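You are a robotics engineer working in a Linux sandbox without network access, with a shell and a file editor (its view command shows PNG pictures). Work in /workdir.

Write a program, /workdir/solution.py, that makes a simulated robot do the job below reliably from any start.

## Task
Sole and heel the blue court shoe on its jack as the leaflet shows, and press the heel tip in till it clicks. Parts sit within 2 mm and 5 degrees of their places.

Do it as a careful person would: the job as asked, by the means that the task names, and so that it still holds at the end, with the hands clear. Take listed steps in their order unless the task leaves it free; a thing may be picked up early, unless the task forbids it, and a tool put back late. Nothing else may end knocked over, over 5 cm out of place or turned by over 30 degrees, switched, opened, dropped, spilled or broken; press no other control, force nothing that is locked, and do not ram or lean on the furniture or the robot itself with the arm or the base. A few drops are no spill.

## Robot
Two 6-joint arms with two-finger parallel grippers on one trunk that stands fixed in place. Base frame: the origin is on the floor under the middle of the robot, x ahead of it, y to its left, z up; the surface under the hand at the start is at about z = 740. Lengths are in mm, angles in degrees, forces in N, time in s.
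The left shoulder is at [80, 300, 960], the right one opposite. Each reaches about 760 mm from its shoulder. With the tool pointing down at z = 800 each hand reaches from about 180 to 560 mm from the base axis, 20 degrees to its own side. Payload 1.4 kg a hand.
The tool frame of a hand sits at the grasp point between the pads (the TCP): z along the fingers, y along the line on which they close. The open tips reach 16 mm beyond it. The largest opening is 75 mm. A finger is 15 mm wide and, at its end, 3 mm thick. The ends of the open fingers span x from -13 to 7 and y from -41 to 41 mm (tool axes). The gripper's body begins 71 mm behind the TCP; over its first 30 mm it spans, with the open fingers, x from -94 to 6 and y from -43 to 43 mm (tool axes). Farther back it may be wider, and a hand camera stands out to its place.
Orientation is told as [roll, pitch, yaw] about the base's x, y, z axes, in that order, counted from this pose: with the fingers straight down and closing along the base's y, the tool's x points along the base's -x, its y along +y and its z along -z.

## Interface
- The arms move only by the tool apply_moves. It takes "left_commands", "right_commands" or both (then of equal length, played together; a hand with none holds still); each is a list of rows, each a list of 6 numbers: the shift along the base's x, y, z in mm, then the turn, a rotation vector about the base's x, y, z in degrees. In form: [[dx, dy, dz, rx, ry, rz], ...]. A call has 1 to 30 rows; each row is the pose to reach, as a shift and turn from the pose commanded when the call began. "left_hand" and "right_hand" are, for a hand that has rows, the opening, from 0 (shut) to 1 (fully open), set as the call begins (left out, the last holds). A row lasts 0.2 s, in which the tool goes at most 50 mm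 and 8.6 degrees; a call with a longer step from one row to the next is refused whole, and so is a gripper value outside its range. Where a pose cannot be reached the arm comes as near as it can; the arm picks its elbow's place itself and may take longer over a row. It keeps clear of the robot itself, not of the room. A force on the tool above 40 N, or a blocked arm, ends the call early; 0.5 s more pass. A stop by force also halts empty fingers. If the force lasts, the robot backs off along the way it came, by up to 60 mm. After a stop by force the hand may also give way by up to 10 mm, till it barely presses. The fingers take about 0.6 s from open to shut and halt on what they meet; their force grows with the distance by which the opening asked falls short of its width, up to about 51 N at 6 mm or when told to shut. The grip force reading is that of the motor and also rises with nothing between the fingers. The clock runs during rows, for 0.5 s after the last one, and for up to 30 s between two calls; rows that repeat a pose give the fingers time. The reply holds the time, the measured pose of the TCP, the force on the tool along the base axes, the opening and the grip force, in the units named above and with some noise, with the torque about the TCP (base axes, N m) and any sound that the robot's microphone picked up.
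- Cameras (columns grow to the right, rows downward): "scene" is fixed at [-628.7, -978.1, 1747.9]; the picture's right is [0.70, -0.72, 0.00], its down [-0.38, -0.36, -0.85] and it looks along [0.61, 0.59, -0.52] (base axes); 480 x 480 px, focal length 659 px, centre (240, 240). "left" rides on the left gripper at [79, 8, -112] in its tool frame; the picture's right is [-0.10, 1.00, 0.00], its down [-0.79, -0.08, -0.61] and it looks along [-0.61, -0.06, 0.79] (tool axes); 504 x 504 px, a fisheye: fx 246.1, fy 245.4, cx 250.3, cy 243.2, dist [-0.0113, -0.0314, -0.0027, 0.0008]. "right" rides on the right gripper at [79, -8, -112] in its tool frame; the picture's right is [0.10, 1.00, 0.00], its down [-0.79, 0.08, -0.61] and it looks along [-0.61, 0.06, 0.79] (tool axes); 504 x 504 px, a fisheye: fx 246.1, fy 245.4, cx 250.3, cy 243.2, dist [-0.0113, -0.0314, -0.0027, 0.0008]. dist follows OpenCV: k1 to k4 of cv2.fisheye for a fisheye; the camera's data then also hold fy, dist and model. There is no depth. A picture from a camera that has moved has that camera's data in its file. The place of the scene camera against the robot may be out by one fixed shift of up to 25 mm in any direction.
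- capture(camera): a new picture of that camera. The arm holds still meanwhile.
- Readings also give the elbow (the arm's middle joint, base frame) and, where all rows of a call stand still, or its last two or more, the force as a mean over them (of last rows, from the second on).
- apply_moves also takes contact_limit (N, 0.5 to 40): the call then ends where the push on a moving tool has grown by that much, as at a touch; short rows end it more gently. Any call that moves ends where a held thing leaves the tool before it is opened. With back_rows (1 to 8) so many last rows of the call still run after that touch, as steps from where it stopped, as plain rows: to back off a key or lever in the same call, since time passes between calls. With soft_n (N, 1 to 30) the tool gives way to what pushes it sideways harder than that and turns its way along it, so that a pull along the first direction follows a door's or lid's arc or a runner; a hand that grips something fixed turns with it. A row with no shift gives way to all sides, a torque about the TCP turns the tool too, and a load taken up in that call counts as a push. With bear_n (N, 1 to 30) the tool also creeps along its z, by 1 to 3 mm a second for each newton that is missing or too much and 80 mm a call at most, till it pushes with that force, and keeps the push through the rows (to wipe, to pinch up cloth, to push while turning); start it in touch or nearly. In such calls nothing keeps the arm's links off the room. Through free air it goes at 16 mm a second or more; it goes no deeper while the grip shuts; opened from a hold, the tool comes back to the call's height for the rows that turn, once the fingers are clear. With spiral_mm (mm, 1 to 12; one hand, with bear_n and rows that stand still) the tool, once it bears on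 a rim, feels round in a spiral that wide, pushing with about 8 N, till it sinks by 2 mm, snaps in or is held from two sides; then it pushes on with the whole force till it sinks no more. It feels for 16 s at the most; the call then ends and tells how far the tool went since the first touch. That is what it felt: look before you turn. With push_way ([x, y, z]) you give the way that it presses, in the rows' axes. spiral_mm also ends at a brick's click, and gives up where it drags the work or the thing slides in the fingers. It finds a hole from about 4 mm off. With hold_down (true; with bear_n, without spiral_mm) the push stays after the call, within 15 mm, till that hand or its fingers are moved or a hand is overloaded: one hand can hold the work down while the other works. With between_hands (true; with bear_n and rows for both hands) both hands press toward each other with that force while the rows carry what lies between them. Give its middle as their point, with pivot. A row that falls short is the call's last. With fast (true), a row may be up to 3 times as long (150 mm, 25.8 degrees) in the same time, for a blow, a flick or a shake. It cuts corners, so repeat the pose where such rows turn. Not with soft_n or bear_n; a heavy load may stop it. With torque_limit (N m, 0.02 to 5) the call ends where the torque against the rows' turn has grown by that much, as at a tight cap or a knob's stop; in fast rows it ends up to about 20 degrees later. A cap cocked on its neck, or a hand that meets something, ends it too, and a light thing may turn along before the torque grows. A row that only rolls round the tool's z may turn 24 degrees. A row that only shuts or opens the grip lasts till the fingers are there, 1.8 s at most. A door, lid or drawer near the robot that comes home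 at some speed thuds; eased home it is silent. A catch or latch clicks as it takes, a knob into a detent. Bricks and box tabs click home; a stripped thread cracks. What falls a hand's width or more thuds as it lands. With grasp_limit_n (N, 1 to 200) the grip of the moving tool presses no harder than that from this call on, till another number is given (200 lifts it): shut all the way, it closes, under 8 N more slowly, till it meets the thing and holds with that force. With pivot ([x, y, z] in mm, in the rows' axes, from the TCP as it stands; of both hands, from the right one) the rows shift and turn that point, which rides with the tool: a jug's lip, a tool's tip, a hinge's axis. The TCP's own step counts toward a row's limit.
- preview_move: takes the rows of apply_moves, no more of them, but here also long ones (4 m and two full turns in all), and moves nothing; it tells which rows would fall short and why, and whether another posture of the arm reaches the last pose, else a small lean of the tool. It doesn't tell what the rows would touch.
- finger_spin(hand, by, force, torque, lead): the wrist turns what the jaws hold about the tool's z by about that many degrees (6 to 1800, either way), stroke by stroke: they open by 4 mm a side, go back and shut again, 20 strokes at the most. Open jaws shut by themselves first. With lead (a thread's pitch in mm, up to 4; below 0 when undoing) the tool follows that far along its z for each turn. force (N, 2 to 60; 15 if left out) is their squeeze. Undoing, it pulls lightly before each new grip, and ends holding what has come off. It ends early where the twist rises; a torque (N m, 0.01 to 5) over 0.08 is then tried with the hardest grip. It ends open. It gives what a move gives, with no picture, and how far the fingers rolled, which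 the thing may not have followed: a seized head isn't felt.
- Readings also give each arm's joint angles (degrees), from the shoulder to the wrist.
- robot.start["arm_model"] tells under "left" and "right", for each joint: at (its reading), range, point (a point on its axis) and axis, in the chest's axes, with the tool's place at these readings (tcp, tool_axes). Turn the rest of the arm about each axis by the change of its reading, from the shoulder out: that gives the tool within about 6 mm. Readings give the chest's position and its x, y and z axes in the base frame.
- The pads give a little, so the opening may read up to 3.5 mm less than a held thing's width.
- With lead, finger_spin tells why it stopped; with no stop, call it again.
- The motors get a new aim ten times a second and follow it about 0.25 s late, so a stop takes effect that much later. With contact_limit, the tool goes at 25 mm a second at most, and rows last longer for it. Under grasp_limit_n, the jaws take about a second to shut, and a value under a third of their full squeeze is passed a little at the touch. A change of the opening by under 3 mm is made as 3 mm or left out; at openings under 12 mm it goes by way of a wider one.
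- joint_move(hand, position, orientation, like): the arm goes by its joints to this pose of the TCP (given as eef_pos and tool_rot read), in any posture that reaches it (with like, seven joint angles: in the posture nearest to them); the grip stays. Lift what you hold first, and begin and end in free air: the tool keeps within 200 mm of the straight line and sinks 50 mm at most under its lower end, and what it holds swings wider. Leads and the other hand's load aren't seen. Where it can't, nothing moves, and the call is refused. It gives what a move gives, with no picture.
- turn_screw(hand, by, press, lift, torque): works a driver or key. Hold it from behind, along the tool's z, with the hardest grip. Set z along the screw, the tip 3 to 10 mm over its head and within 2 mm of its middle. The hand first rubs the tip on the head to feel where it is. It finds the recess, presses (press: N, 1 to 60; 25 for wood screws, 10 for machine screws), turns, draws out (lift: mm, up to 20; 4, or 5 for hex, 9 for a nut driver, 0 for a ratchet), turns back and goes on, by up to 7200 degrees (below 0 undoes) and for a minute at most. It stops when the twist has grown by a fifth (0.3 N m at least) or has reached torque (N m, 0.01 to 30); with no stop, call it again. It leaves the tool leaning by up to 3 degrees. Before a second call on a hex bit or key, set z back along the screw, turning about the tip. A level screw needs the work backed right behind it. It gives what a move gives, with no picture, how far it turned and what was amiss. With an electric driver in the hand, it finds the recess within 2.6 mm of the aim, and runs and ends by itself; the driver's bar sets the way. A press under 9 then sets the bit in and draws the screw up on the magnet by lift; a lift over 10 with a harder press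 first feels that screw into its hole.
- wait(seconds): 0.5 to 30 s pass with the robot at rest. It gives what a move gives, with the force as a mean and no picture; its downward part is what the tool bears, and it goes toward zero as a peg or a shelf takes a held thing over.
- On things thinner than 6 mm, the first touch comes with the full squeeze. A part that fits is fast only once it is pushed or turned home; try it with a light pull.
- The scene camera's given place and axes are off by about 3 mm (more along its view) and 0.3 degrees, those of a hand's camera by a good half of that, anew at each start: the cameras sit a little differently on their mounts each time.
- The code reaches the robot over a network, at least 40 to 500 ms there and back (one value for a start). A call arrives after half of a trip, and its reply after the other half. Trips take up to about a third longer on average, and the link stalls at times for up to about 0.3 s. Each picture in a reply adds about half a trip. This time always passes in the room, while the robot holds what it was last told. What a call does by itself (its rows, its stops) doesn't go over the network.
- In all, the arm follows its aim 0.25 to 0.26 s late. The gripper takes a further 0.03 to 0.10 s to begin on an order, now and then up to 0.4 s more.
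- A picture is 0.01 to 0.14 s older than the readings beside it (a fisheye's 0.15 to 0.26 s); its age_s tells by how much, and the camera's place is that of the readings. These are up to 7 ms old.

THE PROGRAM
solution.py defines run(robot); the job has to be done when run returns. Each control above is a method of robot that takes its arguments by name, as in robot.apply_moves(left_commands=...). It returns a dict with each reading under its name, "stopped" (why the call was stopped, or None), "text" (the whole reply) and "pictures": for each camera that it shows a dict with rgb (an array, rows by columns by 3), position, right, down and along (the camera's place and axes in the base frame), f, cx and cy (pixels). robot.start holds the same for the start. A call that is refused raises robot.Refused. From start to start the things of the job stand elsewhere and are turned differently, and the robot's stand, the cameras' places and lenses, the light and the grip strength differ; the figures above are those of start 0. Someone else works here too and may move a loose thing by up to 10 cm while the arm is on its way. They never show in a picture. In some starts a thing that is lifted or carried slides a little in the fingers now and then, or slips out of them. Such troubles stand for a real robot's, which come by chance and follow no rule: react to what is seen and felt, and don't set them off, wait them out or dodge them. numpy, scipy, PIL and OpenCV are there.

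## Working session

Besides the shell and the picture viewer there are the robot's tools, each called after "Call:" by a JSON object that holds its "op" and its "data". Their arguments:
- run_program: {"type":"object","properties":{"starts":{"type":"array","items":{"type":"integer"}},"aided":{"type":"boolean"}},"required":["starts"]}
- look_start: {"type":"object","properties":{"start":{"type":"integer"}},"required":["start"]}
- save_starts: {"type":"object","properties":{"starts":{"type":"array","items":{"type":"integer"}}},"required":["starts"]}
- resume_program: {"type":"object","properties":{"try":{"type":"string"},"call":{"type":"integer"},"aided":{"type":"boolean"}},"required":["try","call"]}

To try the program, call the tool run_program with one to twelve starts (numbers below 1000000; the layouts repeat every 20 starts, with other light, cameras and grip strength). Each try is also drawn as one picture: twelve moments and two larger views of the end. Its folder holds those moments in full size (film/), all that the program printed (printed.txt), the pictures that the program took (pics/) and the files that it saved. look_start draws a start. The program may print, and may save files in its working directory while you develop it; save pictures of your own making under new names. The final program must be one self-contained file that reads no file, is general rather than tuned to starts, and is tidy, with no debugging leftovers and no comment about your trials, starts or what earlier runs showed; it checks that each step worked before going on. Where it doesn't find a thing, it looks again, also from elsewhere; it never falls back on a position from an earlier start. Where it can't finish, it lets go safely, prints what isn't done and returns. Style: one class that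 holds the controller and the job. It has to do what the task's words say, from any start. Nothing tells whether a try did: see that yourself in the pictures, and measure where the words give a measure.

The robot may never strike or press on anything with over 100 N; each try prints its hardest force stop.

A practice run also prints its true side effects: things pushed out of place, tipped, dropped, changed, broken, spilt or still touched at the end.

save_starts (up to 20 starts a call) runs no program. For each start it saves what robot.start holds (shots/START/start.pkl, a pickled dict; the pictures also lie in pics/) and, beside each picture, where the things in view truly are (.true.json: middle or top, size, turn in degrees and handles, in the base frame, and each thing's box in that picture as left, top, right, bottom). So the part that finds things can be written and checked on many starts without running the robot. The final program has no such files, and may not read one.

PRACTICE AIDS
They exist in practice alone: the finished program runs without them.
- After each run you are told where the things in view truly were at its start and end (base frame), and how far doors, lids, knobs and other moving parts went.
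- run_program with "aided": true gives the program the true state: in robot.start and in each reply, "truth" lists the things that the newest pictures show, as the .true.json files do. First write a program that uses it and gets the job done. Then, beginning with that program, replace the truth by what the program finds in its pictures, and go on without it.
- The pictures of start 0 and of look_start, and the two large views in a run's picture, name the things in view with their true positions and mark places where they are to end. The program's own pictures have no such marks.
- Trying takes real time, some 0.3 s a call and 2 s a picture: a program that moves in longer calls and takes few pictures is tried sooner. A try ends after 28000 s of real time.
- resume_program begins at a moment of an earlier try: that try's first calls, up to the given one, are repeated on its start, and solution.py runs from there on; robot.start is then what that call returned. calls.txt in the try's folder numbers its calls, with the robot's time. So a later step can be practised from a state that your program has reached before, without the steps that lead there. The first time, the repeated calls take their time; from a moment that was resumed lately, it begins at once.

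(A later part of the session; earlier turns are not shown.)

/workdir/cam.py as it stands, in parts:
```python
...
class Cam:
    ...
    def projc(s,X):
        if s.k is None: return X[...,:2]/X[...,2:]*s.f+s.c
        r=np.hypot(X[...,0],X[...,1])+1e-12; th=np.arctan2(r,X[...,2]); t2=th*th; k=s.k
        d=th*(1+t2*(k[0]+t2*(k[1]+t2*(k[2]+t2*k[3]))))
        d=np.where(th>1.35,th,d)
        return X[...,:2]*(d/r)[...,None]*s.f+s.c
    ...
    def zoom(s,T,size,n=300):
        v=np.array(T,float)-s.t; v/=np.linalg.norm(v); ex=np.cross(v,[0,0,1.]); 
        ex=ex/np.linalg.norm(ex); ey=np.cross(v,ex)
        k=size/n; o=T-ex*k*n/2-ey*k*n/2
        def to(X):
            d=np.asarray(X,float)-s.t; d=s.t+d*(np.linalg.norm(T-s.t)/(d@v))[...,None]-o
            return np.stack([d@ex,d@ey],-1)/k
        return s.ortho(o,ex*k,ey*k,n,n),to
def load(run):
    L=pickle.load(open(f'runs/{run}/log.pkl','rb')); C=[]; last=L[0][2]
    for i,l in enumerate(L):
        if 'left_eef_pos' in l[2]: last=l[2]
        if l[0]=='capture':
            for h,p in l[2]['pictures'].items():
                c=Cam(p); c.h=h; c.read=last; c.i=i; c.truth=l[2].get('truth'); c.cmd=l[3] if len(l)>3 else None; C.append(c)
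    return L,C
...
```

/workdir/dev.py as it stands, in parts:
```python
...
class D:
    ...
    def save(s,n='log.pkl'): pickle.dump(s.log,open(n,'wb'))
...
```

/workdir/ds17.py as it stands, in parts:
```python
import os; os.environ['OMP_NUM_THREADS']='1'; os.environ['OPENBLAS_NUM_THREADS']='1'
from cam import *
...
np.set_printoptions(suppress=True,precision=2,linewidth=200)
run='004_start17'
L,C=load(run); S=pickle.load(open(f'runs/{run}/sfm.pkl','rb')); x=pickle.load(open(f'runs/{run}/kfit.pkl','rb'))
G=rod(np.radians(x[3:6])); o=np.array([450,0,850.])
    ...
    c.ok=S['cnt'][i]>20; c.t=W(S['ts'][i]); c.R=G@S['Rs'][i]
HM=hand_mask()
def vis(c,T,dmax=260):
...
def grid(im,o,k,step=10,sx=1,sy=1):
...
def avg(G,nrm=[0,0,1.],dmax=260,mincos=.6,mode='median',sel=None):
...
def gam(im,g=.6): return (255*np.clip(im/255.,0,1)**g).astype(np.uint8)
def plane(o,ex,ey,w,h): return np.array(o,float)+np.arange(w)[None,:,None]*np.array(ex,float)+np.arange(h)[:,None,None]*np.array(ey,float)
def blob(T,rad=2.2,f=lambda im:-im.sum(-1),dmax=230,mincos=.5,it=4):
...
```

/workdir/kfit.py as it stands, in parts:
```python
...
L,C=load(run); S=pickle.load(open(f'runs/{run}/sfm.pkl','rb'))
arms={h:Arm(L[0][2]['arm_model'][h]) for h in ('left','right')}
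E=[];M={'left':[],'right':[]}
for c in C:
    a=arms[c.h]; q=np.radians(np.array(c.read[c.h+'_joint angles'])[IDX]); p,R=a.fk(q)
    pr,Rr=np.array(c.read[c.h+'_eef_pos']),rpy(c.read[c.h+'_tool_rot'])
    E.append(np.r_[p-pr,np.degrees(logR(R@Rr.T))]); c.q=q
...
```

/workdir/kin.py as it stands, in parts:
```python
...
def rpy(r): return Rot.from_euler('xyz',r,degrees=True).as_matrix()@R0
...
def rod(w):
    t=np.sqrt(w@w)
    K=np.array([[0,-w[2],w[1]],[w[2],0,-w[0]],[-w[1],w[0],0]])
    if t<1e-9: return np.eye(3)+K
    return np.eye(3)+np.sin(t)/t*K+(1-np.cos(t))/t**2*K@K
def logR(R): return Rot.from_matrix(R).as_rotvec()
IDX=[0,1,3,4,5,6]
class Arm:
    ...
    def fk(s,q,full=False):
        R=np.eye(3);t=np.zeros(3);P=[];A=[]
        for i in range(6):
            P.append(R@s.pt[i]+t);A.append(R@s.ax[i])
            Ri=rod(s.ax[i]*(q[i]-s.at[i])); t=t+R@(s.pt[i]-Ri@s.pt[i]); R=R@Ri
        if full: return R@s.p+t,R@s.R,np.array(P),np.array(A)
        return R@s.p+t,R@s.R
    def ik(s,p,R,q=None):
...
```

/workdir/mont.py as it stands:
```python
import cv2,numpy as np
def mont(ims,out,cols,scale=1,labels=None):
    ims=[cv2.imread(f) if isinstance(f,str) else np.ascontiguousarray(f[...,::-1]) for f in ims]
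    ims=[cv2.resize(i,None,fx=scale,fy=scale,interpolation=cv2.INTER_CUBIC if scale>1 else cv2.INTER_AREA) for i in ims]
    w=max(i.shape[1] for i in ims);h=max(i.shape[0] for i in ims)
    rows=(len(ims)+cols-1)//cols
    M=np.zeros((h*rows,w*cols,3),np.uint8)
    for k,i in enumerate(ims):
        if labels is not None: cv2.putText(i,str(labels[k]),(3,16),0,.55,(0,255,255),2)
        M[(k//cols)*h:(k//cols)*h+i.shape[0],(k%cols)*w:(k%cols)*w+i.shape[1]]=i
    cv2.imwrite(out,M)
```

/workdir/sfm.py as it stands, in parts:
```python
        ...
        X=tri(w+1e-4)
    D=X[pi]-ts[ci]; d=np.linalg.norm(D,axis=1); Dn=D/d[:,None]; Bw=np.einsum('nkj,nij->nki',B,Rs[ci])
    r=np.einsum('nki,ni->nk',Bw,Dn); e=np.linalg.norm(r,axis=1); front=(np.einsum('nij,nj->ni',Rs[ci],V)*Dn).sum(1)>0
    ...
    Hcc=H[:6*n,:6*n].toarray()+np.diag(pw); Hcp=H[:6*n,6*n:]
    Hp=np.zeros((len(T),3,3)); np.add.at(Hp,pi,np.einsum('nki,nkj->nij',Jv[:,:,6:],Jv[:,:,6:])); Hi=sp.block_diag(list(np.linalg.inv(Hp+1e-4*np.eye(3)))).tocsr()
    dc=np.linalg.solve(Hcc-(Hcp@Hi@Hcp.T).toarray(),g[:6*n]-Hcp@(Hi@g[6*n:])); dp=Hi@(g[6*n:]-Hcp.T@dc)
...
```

View /workdir/v/a.png

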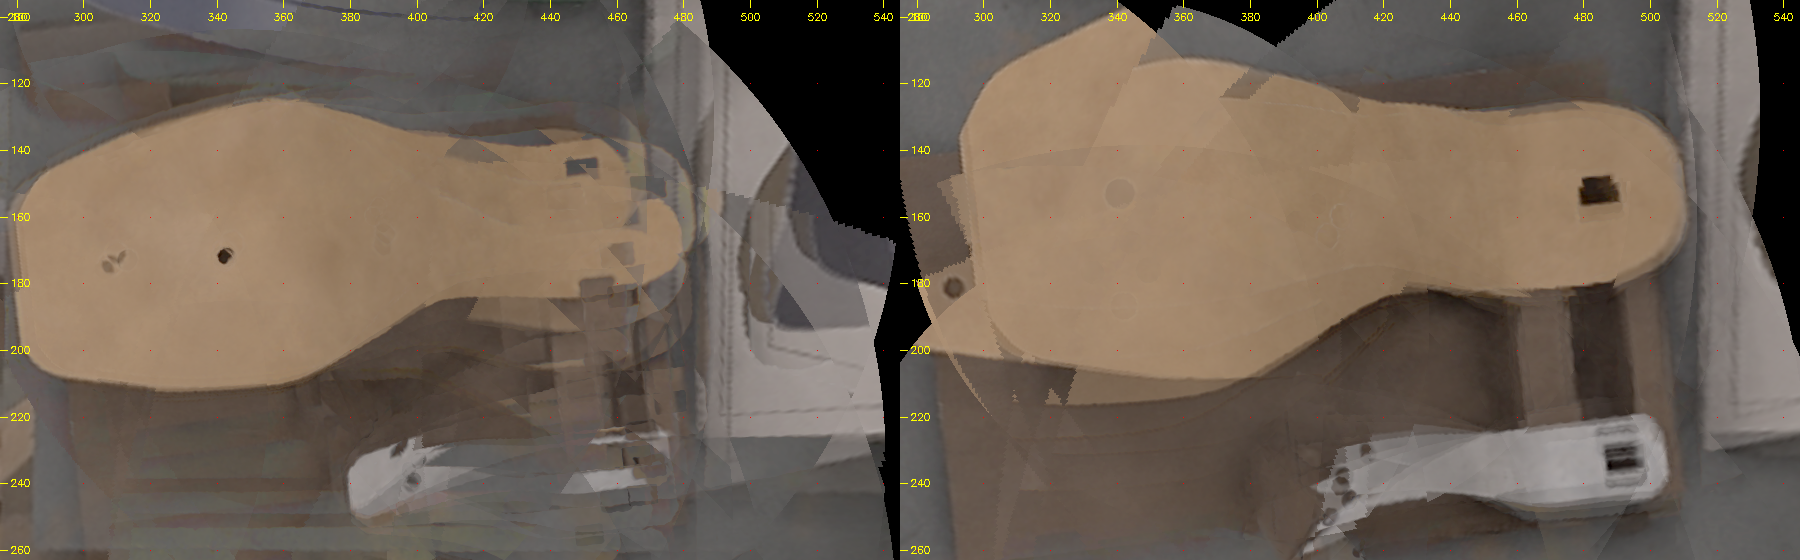

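```bash
cd /workdir; cat > ba2.py <<'E'
import os,sys; os.environ['OMP_NUM_THREADS']='1'; os.environ['OPENBLAS_NUM_THREADS']='1'
from cam import *
import scipy.sparse as sp
np.set_printoptions(suppress=True,precision=2,linewidth=200)
run='004_start17'
L,C=load(run); S=pickle.load(open(f'runs/{run}/sfm.pkl','rb'))
arms={h:Arm(L[0][2]['arm_model'][h]) for h in ('left','right')}
Rs,ts,X,ci,pi,U,SZ=[S[k].copy() for k in ('Rs','ts','X','ci','pi','U','SZ')]; n=len(C); nP=len(X)
def grav(a,q):
    p,R,P,A=a.fk(q,True)
    com=[((P[1]+P[2])/2,1.4,1),((P[2]+P[3])/2,1.0,2),(P[4],.5,3),(p+R@[-44,0,-110],1.0,5)]
    return np.array([sum(np.cross(c-P[j],[0,0,-9.81*m])@A[j] for c,m,k in com if k>=j) for j in range(6)])/1000
prev={h:None for h in arms}
for c in C:
    a=arms[c.h]; q=np.radians(np.array(c.read[c.h+'_joint angles'])[IDX]); pr,Rr=np.array(c.read[c.h+'_eef_pos']),rpy(c.read[c.h+'_tool_rot'])
    c.q=a.ik(pr,Rr,q)[0]; p,R=a.fk(c.q); c.mt=R.T@(c.t-p); c.mR=R.T@c.R; c.g=grav(a,c.q)
    c.dq=np.zeros(6) if prev[c.h] is None else np.sign(c.q-prev[c.h]); prev[c.h]=c.q
NK=40
SIG=np.r_[[2.]*6,[.3,.1,.1,.5,1,1],[.2]*6,[2]*3,[.2]*3,[float(sys.argv[1])]*3,[float(sys.argv[1])/8]*3,[float(sys.argv[2])]*6,[float(sys.argv[3])]*4]
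def model(c,k):
    q=c.q+np.radians(k[:6]+k[6:12]*c.g+k[12:18]*c.dq+k[30:36]*(c.q-[.4,.5,1.5,.6,1.6,.5]))
    p,R=arms[c.h].fk(q); t=p+R@(c.mt+k[18:21]); Rc=R@rod(np.radians(k[21:24]))@c.mR
    G=rod(np.radians(k[27:30])); o=arms[c.h].pt[0]
    return G@(t-o)+o+k[24:27],G@Rc
K=np.zeros((2,NK)); hi=np.array([c.h=='right' for c in C]).astype(int)
def skew(v):
    z=0*v[:,0]; return np.stack([np.stack([z,-v[:,2],v[:,1]],1),np.stack([v[:,2],z,-v[:,0]],1),np.stack([-v[:,1],v[:,0],z],1)],1)
N=6*n+2*NK; c0=C[0]
def pj(Xc):
    u=c0.projc(Xc); k=K[hi[ci],36:]; m=(u-c0.c)/246
    return u+k[:,:2]+m*(k[:,2:3]+k[:,3:4]*(m*m).sum(1,keepdims=True))*2,m
for it in range(22):
    sc=.6
    D=X[pi]-ts[ci]; Xc=np.einsum('ni,nij->nj',D,Rs[ci]); u,m=pj(Xc); r=u-U; e=np.linalg.norm(r,axis=1)
    Jc=np.stack([(c0.projc(Xc+d*1e-3)-c0.projc(Xc))/1e-3 for d in np.eye(3)],-1); JX=np.einsum('nkj,nij->nki',Jc,Rs[ci]); JR=JX@skew(D)
    w=(Xc[:,2]>20)/(1+(e/sc)**2)**(1 if it<12 else 1.5)/np.maximum(1,SZ/4)/.3**2*(e<4)
    Ji=np.concatenate([np.tile(np.eye(2),(len(ci),1,1)),2*m[:,:,None],2*(m*(m*m).sum(1,keepdims=True))[:,:,None]],2)
    Jv=np.concatenate([-JX,JR,Ji,JX],2)*np.sqrt(w)[:,None,None]
    cols=np.concatenate([ci[:,None]*6+np.arange(6),6*n+hi[ci][:,None]*NK+36+np.arange(4),N+pi[:,None]*3+np.arange(3)],1)
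    J=sp.coo_matrix((Jv.ravel(),(np.repeat(np.arange(2*len(ci)),13),np.repeat(cols,2,0).ravel())),shape=(2*len(ci),N+3*nP)).tocsr()
    H=(J.T@J).tocsc(); g=-J.T@(r*np.sqrt(w)[:,None]).ravel(); Hcc=H[:N,:N].toarray(); Hcp=H[:N,N:]
    Wp=np.r_[[1/.3]*3,[1/np.radians(.06)]*3]; RES=[]
    for i,c in enumerate(C):
        k=K[hi[i]]; t,R=model(c,k); rr=np.r_[ts[i]-t,logR(Rs[i]@R.T)]; Jk=np.zeros((6,N)); Jk[:,6*i:6*i+6]=np.eye(6); RES.append(rr)
        for j in range(36):
            k2=k.copy(); k2[j]+=1e-3; t2,R2=model(c,k2); M=R2@R.T; Jk[:,6*n+hi[i]*NK+j]=-np.r_[t2-t,M[2,1],M[0,2],M[1,0]]/1e-3
        Jk*=Wp[:,None]; Hcc+=Jk.T@Jk; g[:N]-=Jk.T@(rr*Wp)
    Hcc[6*n:,6*n:]+=np.diag(np.tile(SIG**-2.,2)); g[6*n:N]-=(K/SIG**2).ravel()
    Hp=np.zeros((nP,3,3)); np.add.at(Hp,pi,np.einsum('nki,nkj->nij',Jv[:,:,10:],Jv[:,:,10:])); Hi=sp.block_diag(list(np.linalg.inv(Hp+1e-4*np.eye(3)))).tocsr()
    A=Hcc-(Hcp@Hi@Hcp.T).toarray(); dc=np.linalg.solve(A,g[:N]-Hcp@(Hi@g[N:])); dp=Hi@(g[N:]-Hcp.T@dc)
    K+=dc[6*n:].reshape(2,NK); d=dc[:6*n].reshape(n,6); ts+=d[:,:3]; Rs=np.array([rod(a)@b for a,b in zip(d[:,3:],Rs)]); X+=dp.reshape(-1,3)
print('med',np.median(e),'pose res',np.std(RES,0)*[1,1,1,57.3,57.3,57.3])
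sd=np.sqrt(np.diag(np.linalg.inv(A)))[6*n:].reshape(2,NK)
for k in list(K)+[sd[0]]: print('off',k[:6],'comp',k[6:12],'back',k[12:18],'\n  mount',k[18:24],'base',k[24:30],'gain',k[30:36],'intr',k[36:])
pickle.dump(dict(Rs=Rs,ts=ts,X=X,K=K,e=e),open(f'runs/{run}/ba2.pkl','wb'))
E
sed -i 's/^HM=hand_mask()/B=pickle.load(open(f"runs\/{run}\/ba2.pkl","rb"))\nfor i,c in enumerate(C): c.t=B["ts"][i]; c.R=B["Rs"][i]; c.ok=True\nHM=hand_mask()/' ds17.py
cat > /tmp/b.py <<'E'
import sys; sys.path.insert(0,'/workdir')
from ds17 import *
for n,T,r in (('cork1',[335,-94,760],2.8),('cork2',[369,-94,760],2.8),('tr1',[466,-94,761],2.8),('tr2',[500,-94,761],2.8),('plate',[421,-183,761],6),('heel',[496,-182,780],6),('bore',[513,24,886],3.5)):
    print(n,*blob(T,r))
E
time python3 ba2.py 3 .3 1; python3 /tmp/b.py;  python3 ba2.py .01 .001 .001; python3 /tmp/b.py
```

```text
med 0.35546645085826 pose res [0.21 0.3  0.17 0.04 0.03 0.06]
off [-0.8   0.56 -0.11  2.31  0.25 -2.48] comp [-0.    0.03  0.05  0.52  0.4  -0.01] back [-0.16 -0.03  0.01  0.02 -0.03 -0.05] 
  mount [ 1.18  0.62 -2.17 -0.3  -0.31  0.01] base [ 0.26  0.55 -0.59  0.08 -0.06  0.03] gain [ 0.02  0.06 -0.03  0.09 -0.31  0.02] intr [ 0.49  0.48  0.13 -0.05]
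off [ 0.34  0.14  0.58 -0.35 -2.31 -0.34] comp [-0.    0.03  0.01  0.3   0.71 -0.01] back [-0.13 -0.02  0.01 -0.    0.   -0.02] 
  mount [ 2.25  1.61 -2.53 -0.13 -0.2  -0.04] base [-0.26 -0.56  0.61  0.02  0.05  0.01] gain [ 0.05 -0.   -0.09  0.01 -0.17 -0.01] intr [ 0.66  0.47  0.04 -0.03]
off [0.41 0.32 0.3  0.17 0.03 0.2 ] comp [0.3  0.03 0.05 0.1  0.47 1.  ] back [0.01 0.01 0.02 0.02 0.02 0.02] 
  mount [0.18 0.44 0.32 0.03 0.03 0.19] base [1.99 1.74 2.07 0.17 0.2  0.37] gain [0.05 0.21 0.1  0.13 0.23 0.02] intr [0.12 0.11 0.05 0.04]
cork1 [331.97 -89.77 759.07] 4 0.6681758094363062
cork2 [365.79 -89.07 758.23] 6 0.4203218976480222
tr1 [462.47 -88.44 757.42] 7 0.2780150009424098
tr2 [496.2  -87.97 756.83] 6 0.3019477976585181
plate [ 418.45 -177.6   757.84] 16 1.0362716565052443
heel [ 493.49 -176.35  775.16] 14 0.5481691787167907
bore [508.93  29.89 881.  ] 16 0.4676904061491345
med 0.3553791156379166 pose res [0.22 0.32 0.2  0.04 0.03 0.06]
off [-0.9   0.42 -0.46  2.45  0.31 -2.61] comp [-0.    0.04  0.11  0.4   1.04 -0.01] back [-0.16 -0.03  0.01  0.01 -0.03 -0.05] 
  mount [ 1.12  0.35 -1.66 -0.21 -0.21  0.01] base [ 0.  0. -0.  0. -0.  0.] gain [ 0.  0. -0.  0. -0.  0.] intr [0. 0. 0. 0.]
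off [ 0.31 -0.05  0.28 -0.04 -2.33 -0.29] comp [-0.    0.05  0.03  0.21  1.01 -0.01] back [-0.14 -0.02  0.   -0.   -0.   -0.02] 
  mount [ 2.09  1.42 -2.9  -0.01 -0.12 -0.04] base [-0. -0.  0. -0.  0.  0.] gain [ 0.  0. -0. -0. -0. -0.] intr [ 0.  0. -0. -0.]
off [0.03 0.1  0.19 0.08 0.03 0.2 ] comp [0.3  0.01 0.03 0.05 0.11 1.  ] back [0.01 0.01 0.02 0.02 0.02 0.02] 
  mount [0.13 0.43 0.27 0.02 0.02 0.19] base [0.01 0.01 0.01 0.   0.   0.  ] gain [0. 0. 0. 0. 0. 0.] intr [0. 0. 0. 0.]
cork1 [332.07 -89.87 759.13] 4 0.30371422354517996
cork2 [365.87 -89.23 758.42] 6 0.24028065409460944
tr1 [462.65 -88.65 757.59] 7 0.12729156526307353
tr2 [496.67 -88.09 756.84] 6 0.13238762279119823
plate [ 418.53 -177.85  758.12] 17 0.5105383790512958
heel [ 493.85 -176.46  775.37] 14 0.35059392462185707
bore [508.97  29.76 881.25] 16 0.4548195584004989
real	0m10.111s
user	0m10.015s
sys	0m0.071s
```

```bash
cd /workdir; cat >> ds17.py <<'E'
def retarget(G,o,t):
    for c in C: c.t=G@(c.t-o)+o+t; c.R=G@c.R
retarget(rod(np.radians([0.,-.9,-.9])),np.array([349.,-89.5,758.8]),np.array([6.8,-7,.7]))
E
python3 - <<'E'
from ds17 import *
for n,T,r in (('cork1',[339,-96,760],2.8),('cork2',[373,-96,760],2.8),('tr1',[469,-97,761],2.8),('tr2',[503,-97,761],2.8),('plate',[424,-186,761],6),('heel',[499,-186,780],6),('bore',[517,21,885],3.5),
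  ('s1',[320,168,804],3.5),('s2',[353,164,804],3.5),('s3',[406,158,785],4),('s4',[500,146,764],7),('k1',[410,236,795],4),('k2',[507,224,762],7)):
    print(n,*blob(T,r,dmax=260,mincos=.4))
br=lambda im:im[...,0]-im[...,2]*1.3
for T in ([336,21,891],[370,21,891],[421,21,873]): print(*blob(T,4,br,mincos=.3))
ims=[]
for i in (1,0,7,60,61,62,66,67):
    ims.append(gam(C[i].zoom(np.array([430,185,780.]),280,380)[0]))
mont(ims,'v/a.png',4,1,(1,0,7,60,61,62,66,67))
E
```

```text
cork1 [338.93 -96.47 759.42] 5 0.38811192836101954
cork2 [372.63 -96.7  759.63] 8 0.32887055191607606
tr1 [469.24 -97.56 760.24] 17 0.155685429449043
tr2 [503.16 -97.62 760.11] 13 0.1924581411418952
plate [ 423.93 -185.93  759.91] 17 0.5090223485652324
heel [ 498.98 -185.69  778.49] 20 0.37907928455696827
bore [515.71  20.26 884.4 ] 23 0.41728663503096436
s1 [318.12 170.03 802.69] 7 0.2660813053767611
s2 [351.72 165.87 802.53] 10 0.287196064979077
s3 [402.36 153.35 789.3 ] 12 0.20650296553794262
s4 [497.94 144.17 761.62] 7 0.18073227821271806
k1 [412.39 239.47 802.33] 10 3.3960888875064827
k2 [521.69 223.43 742.43] 9 2.025079398788505
[334.37  22.66 888.05] 18 0.3509522829470464
[368.11  22.52 888.28] 22 0.4583730142417234
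[420.06  16.82 873.29] 24 0.3385453154333965
```

View /workdir/v/a.png

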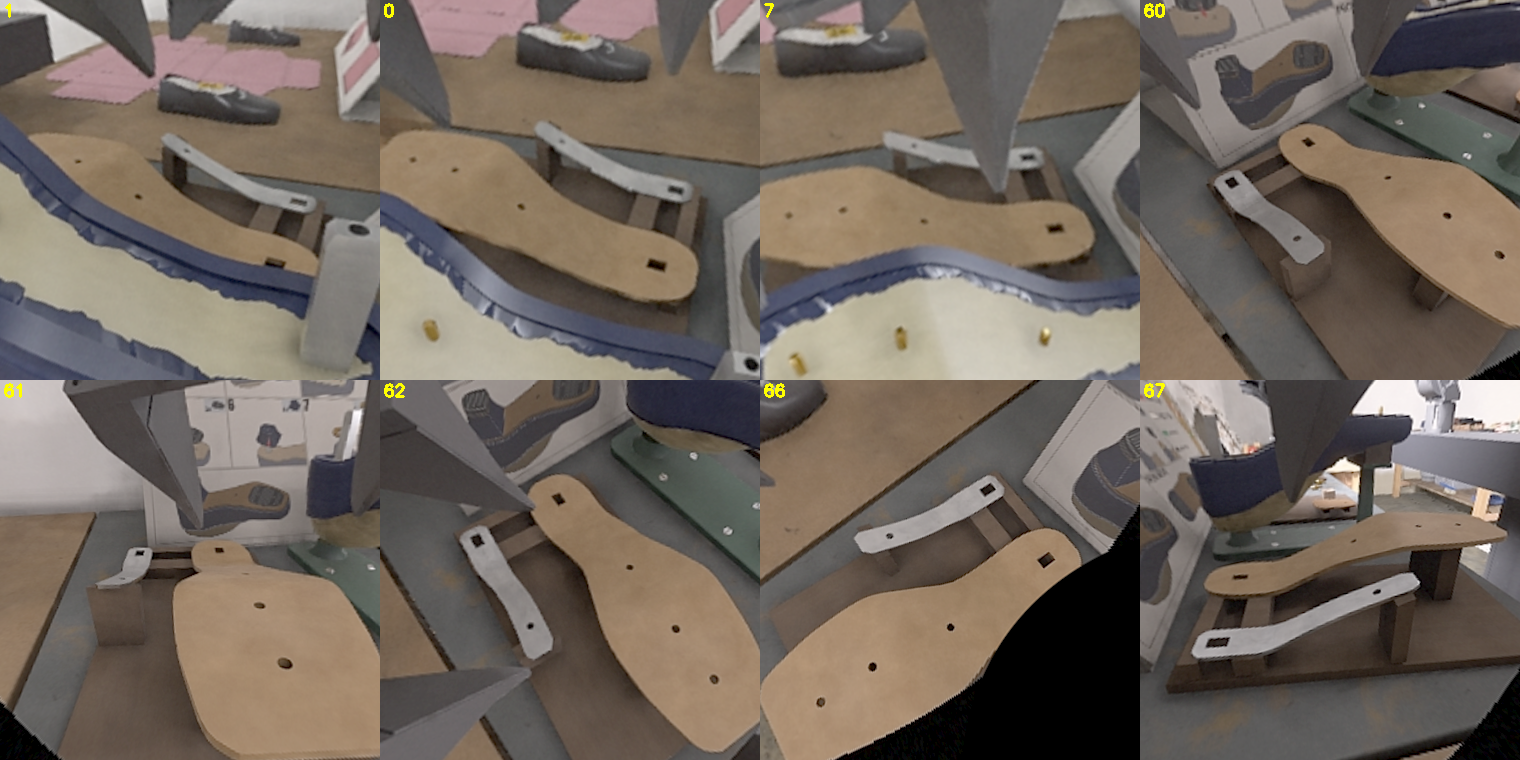

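```bash
cd /workdir; cat > /tmp/o.py <<'E'
import sys; sys.path.insert(0,'/workdir')
from ds17 import *
prof=lambda x:np.interp(x,[-132,-28],[40,0])
k=.2; ims=[]
for o,yaw,sel,hh in (([515.7,20.3,843.5],0,None,450),([498.3,144.5,763],-7,range(58,74),450),([510,224.5,761],-7,range(58,74),200)):
    G=plane([-220,-hh*k/2,0],[k,0,0],[0,k,0],1300,hh); G[...,2]=prof(G[...,0]); G=G@rod(np.radians([0,0,yaw])).T+o
    a=avg(G,dmax=220,sel=sel); np.save(f'/tmp/o{len(ims)}.npy',a)
    ims.append(grid(gam(a),(-220,-hh*k/2),k,10))
cv2.imwrite('v/a.png',np.vstack(ims)[...,::-1])
E
python3 /tmp/o.py
```

```text
(no output)
```

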